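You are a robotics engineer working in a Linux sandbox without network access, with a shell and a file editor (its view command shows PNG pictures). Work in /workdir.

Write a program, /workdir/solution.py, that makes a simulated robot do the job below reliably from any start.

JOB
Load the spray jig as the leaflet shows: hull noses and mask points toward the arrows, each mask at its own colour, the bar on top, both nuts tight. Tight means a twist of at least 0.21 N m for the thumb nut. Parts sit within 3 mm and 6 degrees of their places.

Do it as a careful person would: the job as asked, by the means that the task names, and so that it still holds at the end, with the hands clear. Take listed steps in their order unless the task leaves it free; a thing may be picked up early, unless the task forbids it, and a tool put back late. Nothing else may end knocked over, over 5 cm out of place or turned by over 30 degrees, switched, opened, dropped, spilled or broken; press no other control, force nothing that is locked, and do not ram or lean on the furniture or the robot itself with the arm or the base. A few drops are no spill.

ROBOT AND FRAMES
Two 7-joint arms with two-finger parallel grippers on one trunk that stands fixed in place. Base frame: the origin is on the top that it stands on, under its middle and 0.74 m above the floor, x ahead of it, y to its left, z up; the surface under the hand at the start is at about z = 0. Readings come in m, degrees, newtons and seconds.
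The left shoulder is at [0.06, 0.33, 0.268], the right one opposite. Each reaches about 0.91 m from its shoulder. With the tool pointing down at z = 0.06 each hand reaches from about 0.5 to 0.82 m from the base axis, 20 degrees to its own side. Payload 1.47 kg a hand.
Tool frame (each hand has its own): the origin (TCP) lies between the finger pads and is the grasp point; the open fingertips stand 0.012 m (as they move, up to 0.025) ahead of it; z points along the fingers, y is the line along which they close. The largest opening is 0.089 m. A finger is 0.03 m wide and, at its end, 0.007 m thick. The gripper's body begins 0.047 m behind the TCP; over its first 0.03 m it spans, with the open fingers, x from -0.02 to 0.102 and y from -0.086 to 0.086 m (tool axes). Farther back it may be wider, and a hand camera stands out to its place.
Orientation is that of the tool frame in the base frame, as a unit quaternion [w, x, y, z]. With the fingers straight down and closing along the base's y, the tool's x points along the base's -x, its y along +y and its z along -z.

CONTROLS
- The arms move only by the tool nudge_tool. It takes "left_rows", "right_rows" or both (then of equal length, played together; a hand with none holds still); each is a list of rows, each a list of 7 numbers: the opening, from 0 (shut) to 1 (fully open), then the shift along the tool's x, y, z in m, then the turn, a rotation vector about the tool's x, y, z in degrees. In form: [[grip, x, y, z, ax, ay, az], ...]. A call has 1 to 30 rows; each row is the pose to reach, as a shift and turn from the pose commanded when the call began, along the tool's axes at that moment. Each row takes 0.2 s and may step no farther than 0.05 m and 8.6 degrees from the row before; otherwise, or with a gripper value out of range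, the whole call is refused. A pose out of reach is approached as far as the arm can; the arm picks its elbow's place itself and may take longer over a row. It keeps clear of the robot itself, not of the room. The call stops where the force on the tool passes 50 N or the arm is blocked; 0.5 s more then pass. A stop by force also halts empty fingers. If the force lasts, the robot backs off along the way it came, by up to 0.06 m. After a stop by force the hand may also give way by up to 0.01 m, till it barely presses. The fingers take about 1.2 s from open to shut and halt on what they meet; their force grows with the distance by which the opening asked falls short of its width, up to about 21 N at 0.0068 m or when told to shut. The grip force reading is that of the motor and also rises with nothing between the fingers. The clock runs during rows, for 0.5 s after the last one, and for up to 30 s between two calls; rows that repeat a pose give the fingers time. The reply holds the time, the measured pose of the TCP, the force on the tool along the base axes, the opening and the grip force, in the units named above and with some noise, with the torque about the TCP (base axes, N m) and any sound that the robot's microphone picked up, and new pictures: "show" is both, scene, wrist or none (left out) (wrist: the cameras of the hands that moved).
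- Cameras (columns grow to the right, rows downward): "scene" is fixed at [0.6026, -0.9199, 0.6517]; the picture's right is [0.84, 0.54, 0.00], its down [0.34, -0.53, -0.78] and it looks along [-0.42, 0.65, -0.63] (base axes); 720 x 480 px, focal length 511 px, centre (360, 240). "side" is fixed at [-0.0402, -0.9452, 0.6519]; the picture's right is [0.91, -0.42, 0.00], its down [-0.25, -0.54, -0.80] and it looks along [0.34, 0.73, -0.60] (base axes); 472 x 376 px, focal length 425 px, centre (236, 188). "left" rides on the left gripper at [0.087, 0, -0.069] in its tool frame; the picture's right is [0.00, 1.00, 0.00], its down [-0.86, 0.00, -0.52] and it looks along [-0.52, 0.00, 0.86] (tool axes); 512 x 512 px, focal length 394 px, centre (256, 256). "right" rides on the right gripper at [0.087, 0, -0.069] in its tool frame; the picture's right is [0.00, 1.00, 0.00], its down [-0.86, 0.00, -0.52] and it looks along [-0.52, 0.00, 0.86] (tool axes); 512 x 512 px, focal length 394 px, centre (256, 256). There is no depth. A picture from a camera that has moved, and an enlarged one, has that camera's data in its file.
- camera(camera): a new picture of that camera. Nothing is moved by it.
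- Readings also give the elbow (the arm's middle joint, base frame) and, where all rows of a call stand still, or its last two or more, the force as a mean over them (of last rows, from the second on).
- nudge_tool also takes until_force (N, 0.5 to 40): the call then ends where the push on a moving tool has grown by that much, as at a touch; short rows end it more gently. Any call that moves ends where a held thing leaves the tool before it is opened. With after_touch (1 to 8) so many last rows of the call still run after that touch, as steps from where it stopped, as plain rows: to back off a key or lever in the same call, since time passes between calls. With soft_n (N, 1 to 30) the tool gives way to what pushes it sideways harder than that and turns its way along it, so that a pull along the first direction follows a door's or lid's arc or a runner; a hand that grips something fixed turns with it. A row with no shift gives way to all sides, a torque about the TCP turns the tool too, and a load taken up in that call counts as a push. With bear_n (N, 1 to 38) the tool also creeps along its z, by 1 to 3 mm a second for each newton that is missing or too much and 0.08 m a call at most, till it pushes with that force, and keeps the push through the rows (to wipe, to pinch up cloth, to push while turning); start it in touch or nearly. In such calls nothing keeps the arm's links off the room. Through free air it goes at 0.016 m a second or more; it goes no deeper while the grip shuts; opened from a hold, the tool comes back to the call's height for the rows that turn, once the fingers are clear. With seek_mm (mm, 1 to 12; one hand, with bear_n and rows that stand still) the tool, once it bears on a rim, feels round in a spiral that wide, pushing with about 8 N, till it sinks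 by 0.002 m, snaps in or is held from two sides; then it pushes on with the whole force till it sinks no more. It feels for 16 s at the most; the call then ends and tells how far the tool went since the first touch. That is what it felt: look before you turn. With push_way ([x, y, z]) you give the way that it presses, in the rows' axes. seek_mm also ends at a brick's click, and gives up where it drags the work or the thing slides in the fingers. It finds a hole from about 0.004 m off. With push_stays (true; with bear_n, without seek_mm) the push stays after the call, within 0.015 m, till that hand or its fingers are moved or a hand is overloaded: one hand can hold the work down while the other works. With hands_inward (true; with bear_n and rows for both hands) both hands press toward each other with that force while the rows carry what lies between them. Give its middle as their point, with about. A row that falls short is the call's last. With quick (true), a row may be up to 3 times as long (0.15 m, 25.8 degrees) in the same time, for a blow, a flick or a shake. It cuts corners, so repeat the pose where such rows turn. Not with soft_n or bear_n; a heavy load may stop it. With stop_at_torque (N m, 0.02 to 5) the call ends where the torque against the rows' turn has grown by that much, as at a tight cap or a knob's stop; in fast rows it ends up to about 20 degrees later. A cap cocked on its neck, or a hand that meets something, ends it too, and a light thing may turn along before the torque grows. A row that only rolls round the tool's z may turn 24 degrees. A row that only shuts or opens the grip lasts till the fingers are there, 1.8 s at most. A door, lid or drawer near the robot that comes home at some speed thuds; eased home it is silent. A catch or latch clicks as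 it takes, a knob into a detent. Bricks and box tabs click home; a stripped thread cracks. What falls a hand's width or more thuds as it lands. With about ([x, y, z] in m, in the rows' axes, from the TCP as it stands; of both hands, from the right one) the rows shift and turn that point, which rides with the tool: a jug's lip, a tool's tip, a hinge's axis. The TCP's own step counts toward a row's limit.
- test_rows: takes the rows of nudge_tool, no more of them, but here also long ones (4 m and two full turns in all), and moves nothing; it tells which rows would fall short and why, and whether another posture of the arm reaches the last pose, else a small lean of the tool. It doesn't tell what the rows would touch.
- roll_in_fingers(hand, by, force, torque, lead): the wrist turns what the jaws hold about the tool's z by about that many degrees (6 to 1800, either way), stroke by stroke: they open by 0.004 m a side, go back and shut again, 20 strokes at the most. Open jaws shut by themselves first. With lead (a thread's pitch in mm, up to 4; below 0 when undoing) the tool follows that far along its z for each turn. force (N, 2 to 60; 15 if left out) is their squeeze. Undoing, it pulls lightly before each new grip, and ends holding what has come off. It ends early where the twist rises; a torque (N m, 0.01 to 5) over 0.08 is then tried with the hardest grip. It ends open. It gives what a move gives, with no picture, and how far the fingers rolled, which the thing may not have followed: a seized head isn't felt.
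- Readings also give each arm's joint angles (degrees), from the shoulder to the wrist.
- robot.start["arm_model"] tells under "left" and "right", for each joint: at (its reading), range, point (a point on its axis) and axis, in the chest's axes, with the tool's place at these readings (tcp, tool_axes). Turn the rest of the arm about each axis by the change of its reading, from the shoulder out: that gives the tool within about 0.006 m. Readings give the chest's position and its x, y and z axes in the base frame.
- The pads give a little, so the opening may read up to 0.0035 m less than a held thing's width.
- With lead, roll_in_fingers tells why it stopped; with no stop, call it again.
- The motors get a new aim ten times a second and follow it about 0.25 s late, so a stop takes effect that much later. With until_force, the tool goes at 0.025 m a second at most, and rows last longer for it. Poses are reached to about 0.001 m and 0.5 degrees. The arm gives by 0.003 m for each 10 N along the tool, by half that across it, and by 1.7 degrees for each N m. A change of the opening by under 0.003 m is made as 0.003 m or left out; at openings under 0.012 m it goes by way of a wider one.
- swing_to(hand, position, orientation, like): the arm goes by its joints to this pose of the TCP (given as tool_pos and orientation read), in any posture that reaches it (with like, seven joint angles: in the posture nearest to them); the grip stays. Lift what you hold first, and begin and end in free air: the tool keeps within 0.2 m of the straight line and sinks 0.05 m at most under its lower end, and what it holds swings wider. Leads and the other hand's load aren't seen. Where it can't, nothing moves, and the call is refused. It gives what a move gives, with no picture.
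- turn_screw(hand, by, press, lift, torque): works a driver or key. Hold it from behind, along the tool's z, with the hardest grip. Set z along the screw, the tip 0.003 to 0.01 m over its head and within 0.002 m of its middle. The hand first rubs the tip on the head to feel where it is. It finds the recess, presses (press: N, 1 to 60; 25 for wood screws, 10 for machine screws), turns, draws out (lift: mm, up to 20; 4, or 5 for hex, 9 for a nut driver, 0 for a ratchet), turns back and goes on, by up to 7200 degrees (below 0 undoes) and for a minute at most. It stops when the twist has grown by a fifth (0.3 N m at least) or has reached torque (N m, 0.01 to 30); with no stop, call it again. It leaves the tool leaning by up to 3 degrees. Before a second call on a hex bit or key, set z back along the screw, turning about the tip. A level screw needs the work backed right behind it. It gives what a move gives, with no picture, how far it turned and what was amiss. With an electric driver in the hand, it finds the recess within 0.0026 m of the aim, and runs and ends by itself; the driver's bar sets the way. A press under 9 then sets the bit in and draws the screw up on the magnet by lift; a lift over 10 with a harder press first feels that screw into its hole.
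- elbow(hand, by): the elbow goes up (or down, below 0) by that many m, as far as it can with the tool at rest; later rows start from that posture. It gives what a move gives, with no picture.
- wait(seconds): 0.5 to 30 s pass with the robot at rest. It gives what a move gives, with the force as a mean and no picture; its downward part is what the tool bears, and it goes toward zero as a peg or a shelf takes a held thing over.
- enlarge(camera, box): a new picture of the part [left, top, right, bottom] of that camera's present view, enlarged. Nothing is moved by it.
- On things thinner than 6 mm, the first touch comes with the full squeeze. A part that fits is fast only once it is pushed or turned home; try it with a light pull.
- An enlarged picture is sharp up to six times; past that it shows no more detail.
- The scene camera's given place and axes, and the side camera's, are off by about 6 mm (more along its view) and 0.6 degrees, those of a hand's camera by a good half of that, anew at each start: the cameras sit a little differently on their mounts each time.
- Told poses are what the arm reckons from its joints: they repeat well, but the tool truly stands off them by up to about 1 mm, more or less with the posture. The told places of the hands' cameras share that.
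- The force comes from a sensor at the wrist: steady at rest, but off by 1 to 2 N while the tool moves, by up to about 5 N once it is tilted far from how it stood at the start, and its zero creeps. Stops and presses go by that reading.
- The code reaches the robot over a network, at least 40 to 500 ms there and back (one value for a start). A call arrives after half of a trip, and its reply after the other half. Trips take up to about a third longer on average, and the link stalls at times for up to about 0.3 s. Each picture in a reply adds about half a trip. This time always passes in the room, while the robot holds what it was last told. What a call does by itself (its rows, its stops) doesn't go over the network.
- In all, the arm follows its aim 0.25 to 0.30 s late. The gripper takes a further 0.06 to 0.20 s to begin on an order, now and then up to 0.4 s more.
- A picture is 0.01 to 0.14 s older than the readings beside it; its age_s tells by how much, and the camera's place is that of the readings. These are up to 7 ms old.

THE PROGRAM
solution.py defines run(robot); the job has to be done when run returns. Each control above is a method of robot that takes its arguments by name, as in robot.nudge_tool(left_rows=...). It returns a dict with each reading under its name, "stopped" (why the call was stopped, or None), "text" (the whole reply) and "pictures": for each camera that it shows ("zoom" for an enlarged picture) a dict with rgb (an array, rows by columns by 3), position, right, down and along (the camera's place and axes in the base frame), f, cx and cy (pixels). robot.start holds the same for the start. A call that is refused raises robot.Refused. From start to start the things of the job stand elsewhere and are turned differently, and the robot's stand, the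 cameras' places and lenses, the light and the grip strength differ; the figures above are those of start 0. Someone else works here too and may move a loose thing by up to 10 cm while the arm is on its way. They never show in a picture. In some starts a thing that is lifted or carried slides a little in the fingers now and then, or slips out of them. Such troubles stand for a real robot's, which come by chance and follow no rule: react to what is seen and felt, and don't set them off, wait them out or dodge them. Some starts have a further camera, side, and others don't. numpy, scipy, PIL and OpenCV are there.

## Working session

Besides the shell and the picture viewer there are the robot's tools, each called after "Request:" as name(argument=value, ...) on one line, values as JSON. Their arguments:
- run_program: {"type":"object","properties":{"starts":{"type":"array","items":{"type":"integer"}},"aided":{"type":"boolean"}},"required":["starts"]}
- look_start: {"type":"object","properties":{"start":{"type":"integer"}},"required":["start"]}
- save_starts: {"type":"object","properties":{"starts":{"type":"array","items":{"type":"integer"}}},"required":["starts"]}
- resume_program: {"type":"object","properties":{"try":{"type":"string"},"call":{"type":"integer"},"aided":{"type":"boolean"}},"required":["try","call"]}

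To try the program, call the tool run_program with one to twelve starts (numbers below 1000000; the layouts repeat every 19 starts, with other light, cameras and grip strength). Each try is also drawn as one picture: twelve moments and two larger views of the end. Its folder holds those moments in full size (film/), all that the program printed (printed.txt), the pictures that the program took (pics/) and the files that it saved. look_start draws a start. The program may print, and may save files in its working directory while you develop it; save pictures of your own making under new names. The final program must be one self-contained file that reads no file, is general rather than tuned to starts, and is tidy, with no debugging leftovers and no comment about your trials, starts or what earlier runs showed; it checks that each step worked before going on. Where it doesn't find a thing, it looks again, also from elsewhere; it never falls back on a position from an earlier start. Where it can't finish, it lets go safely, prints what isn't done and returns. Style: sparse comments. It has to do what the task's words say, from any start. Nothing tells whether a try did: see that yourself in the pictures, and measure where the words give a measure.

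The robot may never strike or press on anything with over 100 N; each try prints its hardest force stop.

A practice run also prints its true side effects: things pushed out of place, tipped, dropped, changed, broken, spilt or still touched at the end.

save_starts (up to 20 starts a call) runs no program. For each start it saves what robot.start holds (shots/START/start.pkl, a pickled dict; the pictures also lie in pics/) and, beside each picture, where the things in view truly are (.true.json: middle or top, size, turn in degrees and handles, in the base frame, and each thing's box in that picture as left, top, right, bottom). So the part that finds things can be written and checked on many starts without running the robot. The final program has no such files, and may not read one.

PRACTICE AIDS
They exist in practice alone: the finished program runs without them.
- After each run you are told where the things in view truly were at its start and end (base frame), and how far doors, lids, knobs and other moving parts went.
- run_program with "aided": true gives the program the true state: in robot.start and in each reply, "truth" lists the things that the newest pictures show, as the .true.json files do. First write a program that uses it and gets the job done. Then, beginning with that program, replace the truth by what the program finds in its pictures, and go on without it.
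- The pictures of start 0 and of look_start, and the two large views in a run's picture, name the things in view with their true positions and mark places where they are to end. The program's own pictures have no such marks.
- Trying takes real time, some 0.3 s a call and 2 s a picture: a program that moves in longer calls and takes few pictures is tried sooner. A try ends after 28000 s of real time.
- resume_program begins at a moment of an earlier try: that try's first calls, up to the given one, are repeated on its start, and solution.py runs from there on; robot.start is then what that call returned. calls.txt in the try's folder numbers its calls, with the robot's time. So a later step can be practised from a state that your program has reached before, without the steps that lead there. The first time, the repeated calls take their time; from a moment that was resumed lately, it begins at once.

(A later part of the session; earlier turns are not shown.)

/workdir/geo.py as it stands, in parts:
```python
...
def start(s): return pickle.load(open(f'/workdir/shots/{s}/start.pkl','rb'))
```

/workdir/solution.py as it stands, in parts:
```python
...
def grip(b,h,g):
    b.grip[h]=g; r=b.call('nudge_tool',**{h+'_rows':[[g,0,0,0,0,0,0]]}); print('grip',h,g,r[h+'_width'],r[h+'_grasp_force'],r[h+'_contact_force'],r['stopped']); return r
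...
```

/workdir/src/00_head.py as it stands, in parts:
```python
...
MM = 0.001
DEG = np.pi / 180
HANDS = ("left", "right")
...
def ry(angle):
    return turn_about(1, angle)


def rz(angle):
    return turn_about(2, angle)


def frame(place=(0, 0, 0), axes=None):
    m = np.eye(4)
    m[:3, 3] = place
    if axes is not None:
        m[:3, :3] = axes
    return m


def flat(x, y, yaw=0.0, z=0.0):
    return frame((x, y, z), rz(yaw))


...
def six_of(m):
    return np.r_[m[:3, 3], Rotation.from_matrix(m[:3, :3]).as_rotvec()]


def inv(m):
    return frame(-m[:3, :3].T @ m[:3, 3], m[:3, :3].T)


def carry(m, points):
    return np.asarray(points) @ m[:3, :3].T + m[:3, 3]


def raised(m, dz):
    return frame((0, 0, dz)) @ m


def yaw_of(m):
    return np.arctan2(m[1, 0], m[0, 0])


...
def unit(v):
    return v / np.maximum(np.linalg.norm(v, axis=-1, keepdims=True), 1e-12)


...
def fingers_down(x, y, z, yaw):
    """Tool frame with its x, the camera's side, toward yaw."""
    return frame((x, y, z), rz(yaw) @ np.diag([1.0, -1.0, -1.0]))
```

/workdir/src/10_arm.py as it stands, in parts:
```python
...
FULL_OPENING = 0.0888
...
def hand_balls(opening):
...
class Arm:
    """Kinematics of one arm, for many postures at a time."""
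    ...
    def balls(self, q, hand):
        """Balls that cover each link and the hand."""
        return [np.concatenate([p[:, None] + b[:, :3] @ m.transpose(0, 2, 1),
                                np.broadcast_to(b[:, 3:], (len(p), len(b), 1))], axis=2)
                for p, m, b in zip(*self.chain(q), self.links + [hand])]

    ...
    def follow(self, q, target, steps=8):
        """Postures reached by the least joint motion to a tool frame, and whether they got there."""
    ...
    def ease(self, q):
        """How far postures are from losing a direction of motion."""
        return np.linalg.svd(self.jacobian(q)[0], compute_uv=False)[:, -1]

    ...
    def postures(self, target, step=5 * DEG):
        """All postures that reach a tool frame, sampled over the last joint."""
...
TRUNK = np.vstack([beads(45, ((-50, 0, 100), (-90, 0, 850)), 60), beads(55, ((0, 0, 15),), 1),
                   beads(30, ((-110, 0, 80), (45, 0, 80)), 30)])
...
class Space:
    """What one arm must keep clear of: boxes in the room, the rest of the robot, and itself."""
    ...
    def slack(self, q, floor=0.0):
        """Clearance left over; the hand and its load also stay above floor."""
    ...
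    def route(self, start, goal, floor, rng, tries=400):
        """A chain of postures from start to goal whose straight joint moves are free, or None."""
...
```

```bash
cd /workdir; cat > explore_base.py <<'E'
import pickle
class Rig:
    def __init__(self, robot):
        self.robot, self.state = robot, robot.start
        self.arms = {h: Arm(robot.start, h) for h in HANDS}
        self.grip = {h: 1.0 for h in HANDS}
        self.rng = np.random.default_rng(0)
        self.boxes=[]; self.load={h:None for h in HANDS}
        T={t['name']:t for t in robot.start['truth']}
        jar=T['white paint jar']['centre']
        yw=jar[1]+0.59+0.49; xw=jar[0]+0.09
        self.boxes=[(flat(0,yw+1),np.array([3,1,3.])),(flat(xw+1,0),np.array([1,3,3.]))]
        L=T['spray jig leaflet']; F=flat(*L['centre'][:2],(L['yaw']+90)*DEG,0.133)@frame(axes=ry(36*DEG))
        self.boxes.append((F,np.array([0.004,0.21,0.165])))
        self.truth=robot.start['truth']
    def call(self, name, **args):
        r = getattr(self.robot, name)(**args)
        if "left_tool_pos" in r: self.state = r
        if 'truth' in r: self.truth=r['truth']
        return r
    def tool(self,h):
        w,x,y,z=self.state[h+'_orientation']; return frame(self.state[h+'_tool_pos'],Rotation.from_quat([x,y,z,w]).as_matrix())
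    def q(self,h): return np.radians(self.state[h+'_joint angles'])
    def space(self,h):
        o=HANDS[h=='left']; a=self.arms[o]
        others=np.vstack([TRUNK,a.column,np.concatenate(a.balls(self.q(o),hand_balls(self.state[o+'_width'])),1)[0]])
        return Space(self.arms[h],self.boxes,others,self.state[h+'_width'],self.load[h])
    def swing(self,h,q,T=None):
        T=self.arms[h].tool(q) if T is None else T
        x,y,z,w=Rotation.from_matrix(T[:3,:3]).as_quat(); t0=self.state['t']; q0=self.q(h)
        r=self.call('swing_to',hand=h,position=T[:3,3].tolist(),orientation=[float(v) for v in(w,x,y,z)],like=np.degrees(q).tolist())
        print(' swing',h,np.degrees(q).round(0),'dq',np.degrees(np.abs(q-q0).max()).round(0),'miss',np.degrees(np.abs(q-self.q(h)).max()).round(1),'dt',round(r['t']-t0,1),r['stopped'],note(r))
    def goto(self,h,Ts,floor=0.0,then=()):
        if not isinstance(Ts,list): Ts=[Ts]
        sp=self.space(h); a=self.arms[h]; c=[]
        for T in Ts:
            Q=a.postures(T)
            if not len(Q): continue
            s=sp.slack(Q); cost=np.abs(Q-self.q(h))@[1,1,1,1,1,1,.3]+100*np.maximum(0,0.04-s)+40*np.maximum(0,0.1-a.ease(Q)); ok=s>0; q=Q
            for U in then:
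                q,g=a.follow(q,U); s=sp.slack(q,-1); ok&=g&(s>0); cost+=100*np.maximum(0,0.04-s)
            c+=[(k,q,T) for k,q,o in zip(cost,Q,ok) if o]
        c.sort(key=lambda e:e[0])
        for k,q,T in c[:5]:
            path=sp.route(self.q(h),q,min(floor,),self.rng)
            if path is None: continue
            try:
                for u,v in zip(path,path[1:]):
                    n=int(np.abs(v-u).max()/(90*DEG))+1
                    for i in range(1,n+1): self.swing(h,u+(v-u)*i/n,T if (i==n and v is path[-1]) else None)
            except self.robot.Refused as e: print('refused',e); continue
            return True
        print('NO WAY',h,len(c)); return False
    def nudge(self,h,T,step=0.03,rstep=6,hold=0,**k):
        d=six_of(inv(self.tool(h))@T); n=int(max(1,np.ceil(np.linalg.norm(d[:3])/step),np.ceil(np.linalg.norm(d[3:])/DEG/rstep)))
        rows=[[self.grip[h],*(d[:3]*min(i,n)/n).tolist(),*(d[3:]/DEG*min(i,n)/n).tolist()] for i in range(1,n+1+hold)]
        r=self.call('nudge_tool',**{h+'_rows':rows},**k); self.report(h,T,'nudge'); return r
    def report(self,h,T,w):
        r=self.state;e=six_of(inv(T)@self.tool(h))
        print(w,h,self.tool(h)[:3,3].round(4),'err',(e[:3]/MM).round(1),(e[3:]/DEG).round(2),'F',r[h+'_contact_force'],'M',r[h+'_moment'],'w',r[h+'_width'],r[h+'_grasp_force'],r['stopped'],note(r))
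    def jaws(self,h,w):
        self.grip[h]=float(min(1,w/FULL_OPENING)); r=self.call('nudge_tool',**{h+'_rows':[[self.grip[h],0,0,0,0,0,0]]}); print('jaws',h,w,r[h+'_width'],r[h+'_grasp_force'],r[h+'_contact_force'],r['stopped'],note(r))
    def snap(self,h,name,box=None):
        r=self.call('camera',camera=h) if box is None else self.call('enlarge',camera=h,box=box)
        pic=r['pictures'][h if box is None else 'zoom']
        cv2.imwrite(name+'.png',pic['rgb'][...,::-1]); pickle.dump((pic,{k:v for k,v in self.state.items() if k!='pictures'},self.truth),open(name+'.pkl','wb'))
    def thing(self,name,near=None):
        c=[t for t in self.truth if name in t['name'] and 'leaflet' not in t['name'] and 'jar' not in t['name']]
        t=min(c,key=lambda t:0 if near is None else np.hypot(t['centre'][0]-near[0],t['centre'][1]-near[1]))
        return flat(*t['centre'][:2],(t['yaw']-90)*DEG)
def note(r):
    return ' | '.join(l for l in r['text'].split('\n') if not any(l.startswith(p) for p in('t:','left_','right_','chest','head','left joints','right joints')))
MOUNT=frame((0.087,0,-0.069),Rotation.from_matrix(np.array([[0,1,0],[-0.8566,0,-0.516],[-0.516,0,0.8566]]).T).as_matrix())
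def views(c,at,rolls=range(0,360,30)):
    a=unit(np.array(at,float)-c); x=unit(np.cross((0.01,0,1),a)); B=np.array([x,np.cross(a,x),a]).T
    return [frame(c,B@rz(r*DEG))@inv(MOUNT) for r in rolls]
np.set_printoptions(precision=4,suppress=True,linewidth=200)
E
cat > main.py <<'E'
def run(robot):
    g=Rig(robot)
    J=g.thing('jig'); jx,jy=J[:2,3]
    g.goto('left',[fingers_down(0.3,0.45,0.45,y*DEG) for y in range(0,360,45)],0.2)
    h='right'
    n=0
    for yaw in range(0,360,45):
        for z,dy in ((0.2,0),(0.125,0.08 if yaw%90 else -0.08)):
            if g.goto(h,fingers_down(jx,jy+dy,z,yaw*DEG),0.1):
                g.call('wait',seconds=0.5); g.snap(h,f'J{n}'); n+=1
    # settling
    T=g.tool(h)
    for d in ((0.01,0,0),(0.0005,0,0),(0,0.0005,0),(-0.001,-0.001,0),(0,0,0.03),(0,0,-0.03)):
        T=frame(d)@T; g.nudge(h,T)
        for i in range(2): g.call('wait',seconds=0.5); g.report(h,T,'  wait')
    for a in (0.2,-0.4,5):
        T=T@frame(axes=rz(a*DEG)); g.nudge(h,T)
        for i in range(2): g.call('wait',seconds=0.5); g.report(h,T,'  wait')
    for c,at in (((jx-0.0,jy-0.3,0.1),(jx,jy-0.148,0.05)),((jx-0.15,jy-0.2,0.1),(jx,jy-0.148,0.05))):
        if g.goto(h,views(np.array(c),at),0.03): g.snap(h,f'J{n}'); g.snap(h,f'J{n}z',[156,156,356,356]); n+=1
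    for name in ('white spray','brown spray','green spray'):
        M=g.thing(name)
        for i,yaw in enumerate((0,90,180,270) if name[0]=='w' else (45,225)):
            if g.goto(h,fingers_down(*M[:2,3],0.085,yaw_of(M)+yaw*DEG),0.05): g.snap(h,f'M{name[0]}{i}',[86,86,426,426])
    N=g.thing('nut',(0.4,-0.1))
    for i,yaw in enumerate((90,180,270)):
        if g.goto(h,fingers_down(*N[:2,3],0.06,yaw*DEG),0.04): g.snap(h,f'N{i}',[186,210,326,350])
    B=g.thing('bar')
    for i,(dy,yaw) in enumerate(((-0.14,180),(-0.14,270),(0.14,180),(0.14,90),(0,180))):
        if g.goto(h,fingers_down(B[0,3],B[1,3]+dy,0.12 if dy else 0.25,yaw*DEG),0.1): g.snap(h,f'B{i}')
    M=g.thing('white spray'); k=carry(M,(0.002,0,0))
    D=fingers_down(*k[:2],0.025+0.016,yaw_of(M)); g.jaws(h,0.04)
    g.goto(h,raised(D,0.08),0.1,[D]); g.nudge(h,D,until_force=5); g.snap(h,'Mh0'); g.jaws(h,0); g.nudge(h,raised(D,0.1)); g.snap(h,'Mh1')
    g.goto(h,[fingers_down(0.33,-0.05,0.3,y*DEG) for y in (0,180)],0.1)
    g.goto('left',views(np.array([0.33,0.1,0.17]),(0.33,-0.05,0.27)),0.1); g.snap('left','Mu0',[106,106,406,406])
    g.goto(h,[fingers_down(0.33,-0.05,0.3,y*DEG) for y in (90,270)],0.1); g.snap('left','Mu1',[106,106,406,406])
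    g.goto('left',views(np.array([0.33,0.12,0.27]),(0.33,-0.05,0.27)),0.1); g.snap('left','Mu2',[156,156,356,356])
    g.goto(h,[fingers_down(0.33,-0.05,0.3,y*DEG) for y in (0,180)],0.1); g.snap('left','Mu3',[106,106,406,406])
    g.goto(h,raised(D,0.08),0.05,[D]); g.nudge(h,D,until_force=3); g.jaws(h,0.04); g.nudge(h,raised(D,0.1))
    h='left'; g.goto('right',[fingers_down(0.3,-0.35,0.45,y*DEG) for y in range(0,360,45)],0.05)
    H=g.thing('casting',(0.43,0.57))
    for i,yaw in enumerate(range(0,360,60)):
        if g.goto(h,fingers_down(*H[:2,3],0.085,yaw_of(H)+yaw*DEG),0.05): g.snap(h,f'H{i}',[86,86,426,426])
    if g.goto(h,views(carry(H,(0,-0.15,0.06)),H[:3,3]),0.02): g.snap(h,'Hs',[86,86,426,426])
E
cat src/00_head.py src/10_arm.py explore_base.py main.py > solution.py
```

```text
(no output)
```

Request:
run_program(starts=[12], aided=true)

```text
start 12: the program crashed; ended at 0 s after 0 calls; force stops 0; side effects: none; picture: runs/005_start12/film.png
truly, at the start (base frame, m): spray jig middle [0.312, 0.18, 0.041], turned -90.0 degrees; plain sand casting middle [0.219, 0.428, 0.011], turned -11.0 degrees; green spray mask middle [0.459, -0.307, 0.015], turned 130.0 degrees; plain sand casting middle [0.483, 0.531, 0.011], turned -51.0 degrees; brown spray mask middle [0.255, -0.051, 0.015], turned 87.0 degrees; plain sand casting middle [0.336, 0.555, 0.011], turned -90.0 degrees; white spray mask middle [0.365, -0.169, 0.015], turned 91.0 degrees; clamp bar middle [0.441, 0.18, 0.006], turned -90.0 degrees; thumb nut middle [0.336, 0.441, 0.008], turned -161.0 degrees; thumb nut middle [0.575, -0.058, 0.008], turned -115.0 degrees; spray jig leaflet middle [0.591, 0.211, 0.133], turned -83.0 degrees; green paint jar middle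 [0.656, -0.14, 0.036], turned -102.0 degrees; brown paint jar middle [0.668, -0.215, 0.036], turned -88.0 degrees
truly, at the end (base frame, m): spray jig middle [0.312, 0.18, 0.041], turned -90.0 degrees; plain sand casting middle [0.219, 0.428, 0.011], turned -11.0 degrees; green spray mask middle [0.459, -0.307, 0.015], turned 130.0 degrees; plain sand casting middle [0.483, 0.531, 0.011], turned -51.0 degrees; brown spray mask middle [0.255, -0.051, 0.015], turned 87.0 degrees; plain sand casting middle [0.336, 0.555, 0.011], turned -90.0 degrees; white spray mask middle [0.365, -0.169, 0.015], turned 91.0 degrees; clamp bar middle [0.441, 0.18, 0.006], turned -90.0 degrees; thumb nut middle [0.336, 0.441, 0.008], turned -161.0 degrees; thumb nut middle [0.575, -0.058, 0.008], turned -115.0 degrees; spray jig leaflet middle [0.591, 0.211, 0.133], turned -83.0 degrees; green paint jar middle [0.656, -0.14, 0.036], turned -102.0 degrees; brown paint jar middle [0.668, -0.215, 0.036], turned -88.0 degrees
Traceback (most recent call last):
  File "solution.py", line 418, in run
    g=Rig(robot)
  File "solution.py", line 349, in __init__
    jar=T['white paint jar']['centre']
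        ~^^^^^^^^^^^^^^^^^^^
KeyError: 'white paint jar'
```

```bash
cd /workdir; R=$(ls -d runs/*_start12 | tail -1); echo $R; cat $R/printed.txt | cut -c1-260; ls $R/*.png | xargs -n1 basename | tr '\n' ' '
```

```text
runs/005_start12
Traceback (most recent call last):
  File "solution.py", line 418, in run
    g=Rig(robot)
  File "solution.py", line 349, in __init__
    jar=T['white paint jar']['centre']
        ~^^^^^^^^^^^^^^^^^^^
KeyError: 'white paint jar'
film.png 
```

```bash
cd /workdir; sed -i "s/jar=T\['white paint jar'\]\['centre'\]/jar=T['green paint jar']['centre']/; s/yw=jar\[1\]+0.59+0.49/yw=jar[1]+0.44+0.49/" explore_base.py; cat src/00_head.py src/10_arm.py explore_base.py main.py > solution.py
```

```text
(no output)
```

Request:
run_program(starts=[12], aided=true)

```text
start 12: the program crashed; ended at 0 s after 0 calls; force stops 0; side effects: none; picture: runs/006_start12/film.png
truly, at the start (base frame, m): spray jig middle [0.312, 0.18, 0.041], turned -90.0 degrees; plain sand casting middle [0.219, 0.428, 0.011], turned -11.0 degrees; green spray mask middle [0.459, -0.307, 0.015], turned 130.0 degrees; plain sand casting middle [0.483, 0.531, 0.011], turned -51.0 degrees; brown spray mask middle [0.255, -0.051, 0.015], turned 87.0 degrees; plain sand casting middle [0.336, 0.555, 0.011], turned -90.0 degrees; white spray mask middle [0.365, -0.169, 0.015], turned 91.0 degrees; clamp bar middle [0.441, 0.18, 0.006], turned -90.0 degrees; thumb nut middle [0.336, 0.441, 0.008], turned -161.0 degrees; thumb nut middle [0.575, -0.058, 0.008], turned -115.0 degrees; spray jig leaflet middle [0.591, 0.211, 0.133], turned -83.0 degrees; green paint jar middle [0.656, -0.14, 0.036], turned -102.0 degrees; brown paint jar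 middle [0.668, -0.215, 0.036], turned -88.0 degrees
truly, at the end (base frame, m): spray jig middle [0.312, 0.18, 0.041], turned -90.0 degrees; plain sand casting middle [0.219, 0.428, 0.011], turned -11.0 degrees; green spray mask middle [0.459, -0.307, 0.015], turned 130.0 degrees; plain sand casting middle [0.483, 0.531, 0.011], turned -51.0 degrees; brown spray mask middle [0.255, -0.051, 0.015], turned 87.0 degrees; plain sand casting middle [0.336, 0.555, 0.011], turned -90.0 degrees; white spray mask middle [0.365, -0.169, 0.015], turned 91.0 degrees; clamp bar middle [0.441, 0.18, 0.006], turned -90.0 degrees; thumb nut middle [0.336, 0.441, 0.008], turned -161.0 degrees; thumb nut middle [0.575, -0.058, 0.008], turned -115.0 degrees; spray jig leaflet middle [0.591, 0.211, 0.133], turned -83.0 degrees; green paint jar middle [0.656, -0.14, 0.036], turned -102.0 degrees; brown paint jar middle [0.668, -0.215, 0.036], turned -88.0 degrees
Traceback (most recent call last):
  File "solution.py", line 420, in run
    g.goto('left',[fingers_down(0.3,0.45,0.45,y*DEG) for y in range(0,360,45)],0.2)
    ~~~~~~^^^^^^^^^^^^^^^^^^^^^^^^^^^^^^^^^^^^^^^^^^^^^^^^^^^^^^^^^^^^^^^^^^^^^^^^^
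  File "solution.py", line 384, in goto
    path=sp.route(self.q(h),q,min(floor,),self.rng)
                              ~~~^^^^^^^^
TypeError: 'float' object is not iterable
```

```bash
cd /workdir; R=$(ls -d runs/*_start12 | tail -1); echo $R; cat $R/printed.txt | cut -c1-200; ls $R/*.png | xargs -n1 basename | tr '\n' ' '
```

```text
runs/006_start12
Traceback (most recent call last):
  File "solution.py", line 420, in run
    g.goto('left',[fingers_down(0.3,0.45,0.45,y*DEG) for y in range(0,360,45)],0.2)
    ~~~~~~^^^^^^^^^^^^^^^^^^^^^^^^^^^^^^^^^^^^^^^^^^^^^^^^^^^^^^^^^^^^^^^^^^^^^^^^^
  File "solution.py", line 384, in goto
    path=sp.route(self.q(h),q,min(floor,),self.rng)
                              ~~~^^^^^^^^
TypeError: 'float' object is not iterable
film.png 
```

```bash
cd /workdir; sed -i "s/min(floor,),self.rng/min(floor,self.tool(h)[2,3]-0.03,T[2,3]-0.03),self.rng/" explore_base.py; cat src/00_head.py src/10_arm.py explore_base.py main.py > solution.py
```

```text
(no output)
```

Request:
run_program(starts=[12], aided=true)

```text
start 12: the program ran to its end; ended at 272 s after 180 calls; force stops 0; side effects: none; picture: runs/007_start12/film.png
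truly, at the start (base frame, m): spray jig middle [0.312, 0.18, 0.041], turned -90.0 degrees; plain sand casting middle [0.219, 0.428, 0.011], turned -11.0 degrees; green spray mask middle [0.459, -0.307, 0.015], turned 130.0 degrees; plain sand casting middle [0.483, 0.531, 0.011], turned -51.0 degrees; brown spray mask middle [0.255, -0.051, 0.015], turned 87.0 degrees; plain sand casting middle [0.336, 0.555, 0.011], turned -90.0 degrees; white spray mask middle [0.365, -0.169, 0.015], turned 91.0 degrees; clamp bar middle [0.441, 0.18, 0.006], turned -90.0 degrees; thumb nut middle [0.336, 0.441, 0.008], turned -161.0 degrees; thumb nut middle [0.575, -0.058, 0.008], turned -115.0 degrees; spray jig leaflet middle [0.591, 0.211, 0.133], turned -83.0 degrees; green paint jar middle [0.656, -0.14, 0.036], turned -102.0 degrees; brown paint jar middle [0.668, -0.215, 0.036], turned -88.0 degrees
truly, at the end (base frame, m): spray jig middle [0.312, 0.18, 0.041], turned -90.0 degrees; plain sand casting middle [0.219, 0.428, 0.011], turned -11.0 degrees; green spray mask middle [0.393, -0.27, 0.015], turned 129.0 degrees; plain sand casting middle [0.483, 0.531, 0.011], turned -51.0 degrees; brown spray mask middle [0.255, -0.051, 0.015], turned 87.0 degrees; plain sand casting middle [0.336, 0.555, 0.011], turned -90.0 degrees; white spray mask middle [0.366, -0.169, 0.015], turned 91.0 degrees; clamp bar middle [0.441, 0.18, 0.006], turned -90.0 degrees; thumb nut middle [0.336, 0.441, 0.008], turned -161.0 degrees; thumb nut middle [0.575, -0.058, 0.008], turned -115.0 degrees; spray jig leaflet middle [0.597, 0.211, 0.133], turned -82.0 degrees
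 right [ 69. -18. -42. 150. -17.  45.  40.] dq 88.0 miss 3.5 dt 2.7 None 
nudge right [ 0.3669 -0.1696  0.0411] err [-0.1  0.6 -0.1] [-0.11 -0.12  0.31] F [-0.4, 0.2, -0.2] M [0.0, -0.06, 0.01] w 0.0407 0.2 None 
jaws right 0 0.0179 27.3 [-0.5, -0.2, 0.3] None 
nudge right [ 0.3665 -0.1697  0.1412] err [-0.5  0.7 -0.2] [ 0.11  0.34 -0.15] F [-0.4, -0.5, -1.2] M [0.1, -0.09, 0.0] w 0.0179 28.5 None 
 swing right [ 80. -20. -29. 123. -10.  75.  55.] dq 27.0 miss 2.9 dt 1.8 None 
 swing left [ 64. -48. -52. 121.   4.  95. -62.] dq 63.0 miss 1.3 dt 2.7 None 
 swing left [ 86. -48. -73. 133.  33.  76.   2.] dq 65.0 miss 0.4 dt 2.2 None 
 swing left [108. -48. -94. 146.  63.  57.  65.] dq 63.0 miss 0.8 dt 2.2 None 
 swing right [ 80. -20. -29. 123. -10.  75. 145.] dq 89.0 miss 5.9 dt 3.1 None 
 swing left [ 117.  -52. -101.  139.   58.   63.  112.] dq 48.0 miss 0.2 dt 2.7 None 
 swing left [ 126.  -57. -109.  132.   53.   69.  160.] dq 48.0 miss 0.3 dt 1.9 None 
 swing right [ 80. -20. -29. 123. -10.  75.  55.] dq 88.0 miss 3.2 dt 3.1 None 
 swing right [ 69. -18. -42. 150. -17.  45.  40.] dq 31.0 miss 2.0 dt 2.0 None 
nudge right [ 0.3673 -0.1689  0.0412] err [ 0.3 -0.1 -0.2] [0.11 0.23 0.08] F [-0.4, 0.0, -1.0] M [0.0, -0.07, 0.01] w 0.0179 27.9 None 
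jaws right 0.04 0.04 0.1 [-0.4, 0.1, -0.3] None 
nudge right [ 0.3673 -0.1695  0.1418] err [ 0.3  0.5 -0.8] [0.11 0.23 0.08] F [-0.5, 0.0, -0.3] M [0.01, -0.09, 0.0] w 0.04 0.1 None 
 swing right [ 64. -53. -28. 111. -25. 116.  35.] dq 66.0 miss 1.2 dt 2.7 None 
 swing left [  83.   -3. -105.  126.   53.   71.  160.] dq 54.0 miss 3.7 dt 2.3 None 
 swing left [  39.   50. -101.  119.   53.   72.  159.] dq 54.0 miss 0.5 dt 2.0 None 
 swing left [ 47.  48. -80. 123.  56.  62. 155.] dq 21.0 miss 1.3 dt 2.1 None 
 swing left [ 47.  47. -80. 124.  55.  61.  80.] dq 75.0 miss 2.4 dt 3.6 None 
 swing left [ 47.  47. -80. 124.  56.  61.   5.] dq 77.0 miss 3.0 dt 2.4 None 
 swing left [ 47.  48. -80. 124.  56.  61. -70.] dq 77.0 miss 3.3 dt 2.4 None 
 swing left [  47.   48.  -80.  123.   56.   62. -145.] dq 77.0 miss 4.1 dt 2.4 None 
 swing left [ 47.  48. -80. 123.  56.  62. -85.] dq 58.0 miss 3.0 dt 2.5 None 
 swing left [ 47.  48. -80. 123.  56.  62. -25.] dq 61.0 miss 2.8 dt 2.6 None 
 swing left [ 47.  48. -80. 123.  56.  62.  35.] dq 58.0 miss 2.0 dt 2.5 None 
 swing left [ 47.  48. -80. 123.  56.  62.  95.] dq 59.0 miss 1.7 dt 2.6 None 
 swing left [ 10.  36. -61. 124.  74.  75.  35.] dq 61.0 miss 1.0 dt 2.9 None
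```

```bash
cd /workdir; R=$(ls -d runs/*_start12 | tail -1); echo $R; cat $R/printed.txt | cut -c1-200; ls $R/*.png | xargs -n1 basename | tr '\n' ' '
```

```text
runs/007_start12
 swing left [  43.  -49.  -31.  108.  -25.  114. -125.] dq 25.0 miss 0.2 dt 2.0 None 
 swing right [ 50.  -3.  -3. 108.  -2.  75. -73.] dq 69.0 miss 6.0 dt 2.4 None 
 swing right [ 55.   9.   1. 102.  -2.  70.  -4.] dq 69.0 miss 6.1 dt 2.2 None 
 swing right [59. 20.  5. 95. -2. 64. 65.] dq 68.0 miss 0.3 dt 2.3 None 
 swing right [ 58.  13.   2. 119.  -1.  48.  60.] dq 24.0 miss 2.7 dt 1.9 None 
 swing right [59. 20.  5. 95. -2. 64. 20.] dq 41.0 miss 3.0 dt 2.1 None 
 swing right [61. 40.  8. 78. -6. 63. 25.] dq 19.0 miss 0.3 dt 1.7 None 
 swing right [ 59.  20.   5.  95.  -2.  64. -25.] dq 50.0 miss 0.5 dt 2.3 None 
 swing right [ 58.  13.   2. 119.  -1.  48. -30.] dq 24.0 miss 3.3 dt 1.8 None 
 swing right [ 59.  20.   5.  95.  -2.  64. -70.] dq 40.0 miss 3.2 dt 2.1 None 
 swing right [ 61.  40.   8.  78.  -6.  63. -65.] dq 19.0 miss 0.8 dt 1.8 None 
 swing right [  59.   20.    5.   95.   -2.   64. -115.] dq 50.0 miss 1.4 dt 2.4 None 
 swing right [  58.   13.    2.  119.   -1.   48. -120.] dq 24.0 miss 1.6 dt 1.8 None 
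 swing right [  59.   20.    5.   95.   -2.   64. -160.] dq 40.0 miss 2.7 dt 2.1 None 
 swing right [  61.   40.    8.   78.   -6.   63. -155.] dq 19.0 miss 0.8 dt 2.5 None 
 swing right [ 60.  35.   8.  82.  -5.  63. -78.] dq 77.0 miss 1.8 dt 3.7 None 
 swing right [60. 30.  7. 87. -4. 64. -0.] dq 77.0 miss 0.4 dt 2.5 None 
 swing right [60. 25.  6. 91. -3. 64. 77.] dq 77.0 miss 0.5 dt 2.5 None 
 swing right [ 59.  20.   5.  95.  -2.  64. 155.] dq 78.0 miss 1.2 dt 2.4 None 
 swing right [ 58.  13.   2. 119.  -1.  48. 150.] dq 24.0 miss 1.0 dt 1.8 None 
 swing right [ 59.  20.   5.  95.  -2.  64. 110.] dq 40.0 miss 0.5 dt 2.2 None 
 swing right [ 61.  40.   8.  78.  -6.  63. 115.] dq 19.0 miss 2.2 dt 1.7 None 
nudge right [0.3219 0.2601 0.1254] err [ 0.  -0.  -0.5] [ 0.06 -0.15  0.  ] F [-0.1, 0.4, -0.1] M [-0.05, -0.02, 0.0] w 0.0888 0.0 None 
  wait right [0.3221 0.26   0.1252] err [ 0.2 -0.1 -0.3] [0. 0. 0.] F [-0.2, 0.4, 0.0] M [-0.05, -0.04, -0.01] w 0.0888 0.1 None 
  wait right [0.3221 0.2601 0.1252] err [ 0.1 -0.1 -0.3] [0. 0. 0.] F [-0.1, 0.3, -0.1] M [-0.04, -0.02, -0.01] w 0.0888 0.1 None 
nudge right [0.3221 0.26   0.1252] err [-0.1  0.3 -0.3] [0. 0. 0.] F [-0.2, 0.3, 0.0] M [-0.04, -0.04, -0.01] w 0.0888 0.1 None 
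  wait right [0.3221 0.26   0.1252] err [-0.1  0.3 -0.3] [0. 0. 0.] F [-0.1, 0.4, -0.1] M [-0.05, -0.03, -0.01] w 0.0888 0.1 None 
  wait right [0.3221 0.2601 0.1252] err [-0.2  0.2 -0.3] [0. 0. 0.] F [-0.2, 0.4, 0.0] M [-0.06, -0.04, -0.01] w 0.0888 0.0 None 
nudge right [0.3228 0.2609 0.1239] err [ 0.1 -0.5  1. ] [0. 0. 0.] F [0.2, 0.5, -0.1] M [-0.07, 0.01, 0.0] w 0.0888 0.0 None 
  wait right [0.3227 0.2609 0.1241] err [-0.  -0.4  0.8] [0. 0. 0.] F [0.2, 0.4, -0.2] M [-0.05, 0.02, 0.0] w 0.0888 0.0 None 
  wait right [0.3227 0.2609 0.1241] err [-0.  -0.4  0.8] [0. 0. 0.] F [0.2, 0.4, -0.2] M [-0.06, 0.02, 0.0] w 0.0888 0.1 None 
nudge right [0.3216 0.2594 0.125 ] err [ 0.3 -0.  -0.1] [0. 0. 0.] F [-0.1, 0.0, -0.1] M [0.01, -0.01, 0.0] w 0.0888 0.1 None 
  wait right [0.3216 0.2594 0.125 ] err [ 0.3 -0.  -0.1] [0. 0. 0.] F [0.1, 0.0, -0.1] M [0.01, 0.02, 0.0] w 0.0888 0.0 None 
  wait right [0.3216 0.2594 0.125 ] err [ 0.3 -0.  -0.1] [0. 0. 0.] F [0.0, -0.1, -0.1] M [0.02, 0.0, 0.0] w 0.0888 0.0 None 
nudge right [0.3205 0.2584 0.1537] err [0.2 1.5 1.2] [0. 0. 0.] F [-0.1, 0.3, -0.7] M [-0.03, -0.02, 0.0] w 0.0888 0.1 None 
  wait right [0.3209 0.2593 0.1552] err [-0.1  0.6 -0.3] [0. 0. 0.] F [-0.2, 0.2, -0.4] M [-0.01, -0.03, 0.0] w 0.0888 0.0 None 
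  wait right [0.3209 0.2593 0.1552] err [-0.1  0.6 -0.3] [0. 0. 0.] F [-0.1, 0.3, -0.4] M [-0.03, -0.02, -0.01] w 0.0888 0.1 None 
nudge right [0.3213 0.2601 0.1249] err [-0.4 -0.3 -0. ] [0. 0. 0.] F [-0.2, 0.2, 0.3] M [-0.02, -0.04, 0.0] w 0.0888 0.1 None 
  wait right [0.3212 0.2599 0.125 ] err [-0.4 -0.1 -0.1] [0. 0. 0.] F [-0.2, 0.2, 0.2] M [-0.02, -0.04, 0.0] w 0.0888 0.1 None 
  wait right [0.3212 0.2599 0.1249] err [-0.4 -0.1 -0. ] [0. 0. 0.] F [-0.2, 0.1, 0.3] M [-0.01, -0.04, 0.0] w 0.0888 0.1 None 
nudge right [0.3218 0.2592 0.1249] err [ 0.6 -0.   0. ] [-0.   0.  -0.2] F [0.0, 0.0, 0.1] M [0.01, -0.02, 0.0] w 0.0888 0.1 None 
  wait right [0.3217 0.2592 0.1249] err [0.5 0.1 0. ] [-0.   0.  -0.2] F [0.1, -0.1, 0.1] M [0.02, 0.0, 0.0] w 0.0888 0.0 None 
  wait right [0.3217 0.2592 0.1249] err [0.5 0.1 0. ] [-0.   0.  -0.2] F [0.0, 0.0, 0.1] M [0.01, -0.01, 0.0] w 0.0888 0.1 None 
nudge right [0.3211 0.2598 0.1249] err [-0.4  0.1 -0. ] [ 0.  -0.   0.2] F [0.1, -0.1, 0.0] M [0.02, 0.0, 0.0] w 0.0888 0.0 None 
  wait right [0.3212 0.2598 0.1249] err [-0.3 -0.  -0. ] [ 0.  -0.   0.2] F [0.0, 0.1, 0.0] M [0.0, -0.01, -0.01] w 0.0888 0.1 None 
  wait right [0.3212 0.2598 0.1249] err [-0.3 -0.  -0. ] [ 0.  -0.   0.2] F [-0.1, 0.0, 0.0] M [0.01, -0.02, -0.01] w 0.0888 0.1 None 
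nudge right [0.3211 0.2597 0.1248] err [-0.3  0.2  0.1] [-0.    0.   -0.03] F [0.2, 0.2, 0.0] M [-0.02, 0.02, 0.0] w 0.0888 0.1 None 
  wait right [0.3213 0.2597 0.1247] err [-0.1  0.   0.2] [-0.    0.   -0.13] F [0.1, 0.0, 0.0] M [0.02, 0.01, 0.0] w 0.0888 0.0 None 
  wait right [0.3213 0.2597 0.1248] err [-0.1  0.   0.1] [-0.    0.   -0.13] F [0.2, 0.2, -0.1] M [-0.01, 0.01, 0.0] w 0.0888 0.0 None 
 swing right [ 68.   5. -37. 143.  72.  52.  85.] dq 75.0 miss 5.8 dt 3.1 None 
 swing right [ 80.  -5. -38. 147.  28.  46.   8.] dq 77.0 miss 5.3 dt 3.9 None 
 swing right [ 98. -14. -45. 151. -16.  40. -69.] dq 77.0 miss 5.6 dt 2.5 None 
 swing right [116.   4. -36. 144. -67.  48. -85.] dq 54.0 miss 11.8 dt 2.0 None 
 swing right [104. -18. -52. 147. -60.  51. -10.] dq 75.0 miss 4.5 dt 3.2 None 
 swing right [105. -39. -79. 149. -52.  53.  65.] dq 76.0 miss 3.8 dt 2.4 None 
 swing right [105. -39. -79. 149. -52.  53. -25.] dq 87.0 miss 2.7 dt 3.1 None 
 swing right [ 105.  -39.  -79.  149.  -52.   53. -115.] dq 89.0 miss 1.5 dt 3.1 None 
 swing right [104. -38. -79. 150. -51.  52. -48.] dq 68.0 miss 2.5 dt 2.7 None 
 swing right [104. -39. -79. 150. -51.  52.  19.] dq 69.0 miss 3.9 dt 2.3 None 
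 swing right [105. -39. -79. 149. -51.  52.  87.] dq 70.0 miss 4.1 dt 2.2 None 
 swing right [105. -39. -79. 149. -52.  53. 155.] dq 70.0 miss 5.1 dt 2.3 None 
 swing right [116. -36. -78. 150. -48.  50. 101.] dq 51.0 miss 3.6 dt 2.4 None 
 swing right [130. -38. -78. 150. -50.  51.  50.] dq 54.0 miss 3.8 dt 2.0 None 
 swing right [129. -36. -77. 151. -48.  50. -41.] dq 89.0 miss 1.9 dt 3.1 None 
 swing right [ 130.  -38.  -78.  150.  -50.   51. -130.] dq 87.0 miss 1.6 dt 2.7 None 
 swing right [ 96. -38. -91. 139. -50.  53. -45.] dq 86.0 miss 1.3 dt 3.0 None 
 swing right [ 96. -37. -91. 139. -49.  52.  14.] dq 60.0 miss 1.9 dt 2.6 None 
 swing right [ 96. -37. -91. 139. -50.  53.  75.] dq 61.0 miss 2.8 dt 2.1 None 
 swing right [ 96. -38. -91. 139. -50.  53. 135.] dq 62.0 miss 3.6 dt 2.1 None 
 swing right [ 129.  -39. -107.  117.  -44.   58.   48.] dq 85.0 miss 0.3 dt 3.2 None 
 swing right [ 163.  -43. -121.   95.  -40.   65.  -38.] dq 85.0 miss 2.9 dt 2.5 None 
 swing right [ 165.  -48. -126.   97.  -45.   58.  -35.] dq 8.0 miss 3.7 dt 1.1 None 
NO WAY right 0
 swing right [ 160.  -43. -116.   93.  -40.   70.    7.] dq 40.0 miss 1.8 dt 2.3 None 
 swing right [ 161.  -42. -118.   93.  -39.   69.   74.] dq 66.0 miss 1.6 dt 2.3 None 
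 swing right [ 162.  -41. -119.   93.  -38.   69.  141.] dq 66.0 miss 0.4 dt 2.2 None 
 swing right [ 165.  -48. -126.   97.  -45.   58.  145.] dq 11.0 miss 0.5 dt 1.2 None 
 swing right [ 162.  -41. -119.   93.  -38.   69.  141.] dq 10.0 miss 0.6 dt 1.7 None 
 swing right [ 163.  -42. -115.   98.  -41.   67.   59.] dq 82.0 miss 1.4 dt 2.5 None 
 swing right [ 164.  -43. -112.  103.  -44.   66.  -23.] dq 83.0 miss 1.7 dt 2.5 None 
 swing right [ 165.  -44. -108.  108.  -47.   64. -105.] dq 83.0 miss 1.7 dt 2.6 None 
 swing right [ 164.  -45. -107.  108.  -48.   65.  -14.] dq 90.0 miss 0.2 dt 3.2 None 
 swing right [ 165.  -44. -108.  108.  -48.   65.   75.] dq 90.0 miss 0.5 dt 2.7 None 
 swing right [ 165.  -44. -108.  108.  -47.   64.  165.] dq 90.0 miss 0.8 dt 2.6 None 
NO WAY right 0
NO WAY right 0
 swing right [143. -22. -93.  97. -28.  69.  89.] dq 76.0 miss 1.2 dt 2.9 None 
 swing right [122.  -1. -76.  86.  -9.  74.  12.] dq 75.0 miss 6.0 dt 2.5 None 
 swing right [100.  20. -60.  75.   9.  79. -64.] dq 77.0 miss 5.5 dt 2.4 None 
 swing right [  79.   41.  -44.   64.   27.   84. -140.] dq 78.0 miss 7.0 dt 2.4 None 
jaws right 0.04 0.0407 0.0 [-0.1, 0.3, -0.1] None 
 swing right [ 72.  10. -39. 107.   3.  64. -49.] dq 89.0 miss 3.1 dt 2.8 None 
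 swing right [ 69. -18. -42. 150. -17.  45.  40.] dq 88.0 miss 3.5 dt 2.7 None 
nudge right [ 0.3669 -0.1696  0.0411] err [-0.1  0.6 -0.1] [-0.11 -0.12  0.31] F [-0.4, 0.2, -0.2] M [0.0, -0.06, 0.01] w 0.0407 0.2 None 
jaws right 0 0.0179 27.3 [-0.5, -0.2, 0.3] None 
nudge right [ 0.3665 -0.1697  0.1412] err [-0.5  0.7 -0.2] [ 0.11  0.34 -0.15] F [-0.4, -0.5, -1.2] M [0.1, -0.09, 0.0] w 0.0179 28.5 None 
 swing right [ 80. -20. -29. 123. -10.  75.  55.] dq 27.0 miss 2.9 dt 1.8 None 
 swing left [ 64. -48. -52. 121.   4.  95. -62.] dq 63.0 miss 1.3 dt 2.7 None 
 swing left [ 86. -48. -73. 133.  33.  76.   2.] dq 65.0 miss 0.4 dt 2.2 None 
 swing left [108. -48. -94. 146.  63.  57.  65.] dq 63.0 miss 0.8 dt 2.2 None 
 swing right [ 80. -20. -29. 123. -10.  75. 145.] dq 89.0 miss 5.9 dt 3.1 None 
 swing left [ 117.  -52. -101.  139.   58.   63.  112.] dq 48.0 miss 0.2 dt 2.7 None 
 swing left [ 126.  -57. -109.  132.   53.   69.  160.] dq 48.0 miss 0.3 dt 1.9 None 
 swing right [ 80. -20. -29. 123. -10.  75.  55.] dq 88.0 miss 3.2 dt 3.1 None 
 swing right [ 69. -18. -42. 150. -17.  45.  40.] dq 31.0 miss 2.0 dt 2.0 None 
nudge right [ 0.3673 -0.1689  0.0412] err [ 0.3 -0.1 -0.2] [0.11 0.23 0.08] F [-0.4, 0.0, -1.0] M [0.0, -0.07, 0.01] w 0.0179 27.9 None 
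jaws right 0.04 0.04 0.1 [-0.4, 0.1, -0.3] None 
nudge right [ 0.3673 -0.1695  0.1418] err [ 0.3  0.5 -0.8] [0.11 0.23 0.08] F [-0.5, 0.0, -0.3] M [0.01, -0.09, 0.0] w 0.04 0.1 None 
 swing right [ 64. -53. -28. 111. -25. 116.  35.] dq 66.0 miss 1.2 dt 2.7 None 
 swing left [  83.   -3. -105.  126.   53.   71.  160.] dq 54.0 miss 3.7 dt 2.3 None 
 swing left [  39.   50. -101.  119.   53.   72.  159.] dq 54.0 miss 0.5 dt 2.0 None 
 swing left [ 47.  48. -80. 123.  56.  62. 155.] dq 21.0 miss 1.3 dt 2.1 None 
 swing left [ 47.  47. -80. 124.  55.  61.  80.] dq 75.0 miss 2.4 dt 3.6 None 
 swing left [ 47.  47. -80. 124.  56.  61.   5.] dq 77.0 miss 3.0 dt 2.4 None 
 swing left [ 47.  48. -80. 124.  56.  61. -70.] dq 77.0 miss 3.3 dt 2.4 None 
 swing left [  47.   48.  -80.  123.   56.   62. -145.] dq 77.0 miss 4.1 dt 2.4 None 
 swing left [ 47.  48. -80. 123.  56.  62. -85.] dq 58.0 miss 3.0 dt 2.5 None 
 swing left [ 47.  48. -80. 123.  56.  62. -25.] dq 61.0 miss 2.8 dt 2.6 None 
 swing left [ 47.  48. -80. 123.  56.  62.  35.] dq 58.0 miss 2.0 dt 2.5 None 
 swing left [ 47.  48. -80. 123.  56.  62.  95.] dq 59.0 miss 1.7 dt 2.6 None 
 swing left [ 10.  36. -61. 124.  74.  75.  35.] dq 61.0 miss 1.0 dt 2.9 None 
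B0.png B1.png B4.png H0.png H1.png H2.png H3.png H4.png H5.png Hs.png J0.png J1.png J10.png J11.png J12.png J13.png J14.png J15.png J16.png J16z.png J17.png J17z.png J2.png J3.png J4.png J5.png J6.png J7.png J8.png J9.png Mb0.png Mb1.png Mg0.png Mg1.png Mh0.png Mh1.png Mu0.png Mu1.png Mu2.png Mu3.png Mw0.png Mw1.png Mw2.png Mw3.png N0.png N2.png film.png 
```

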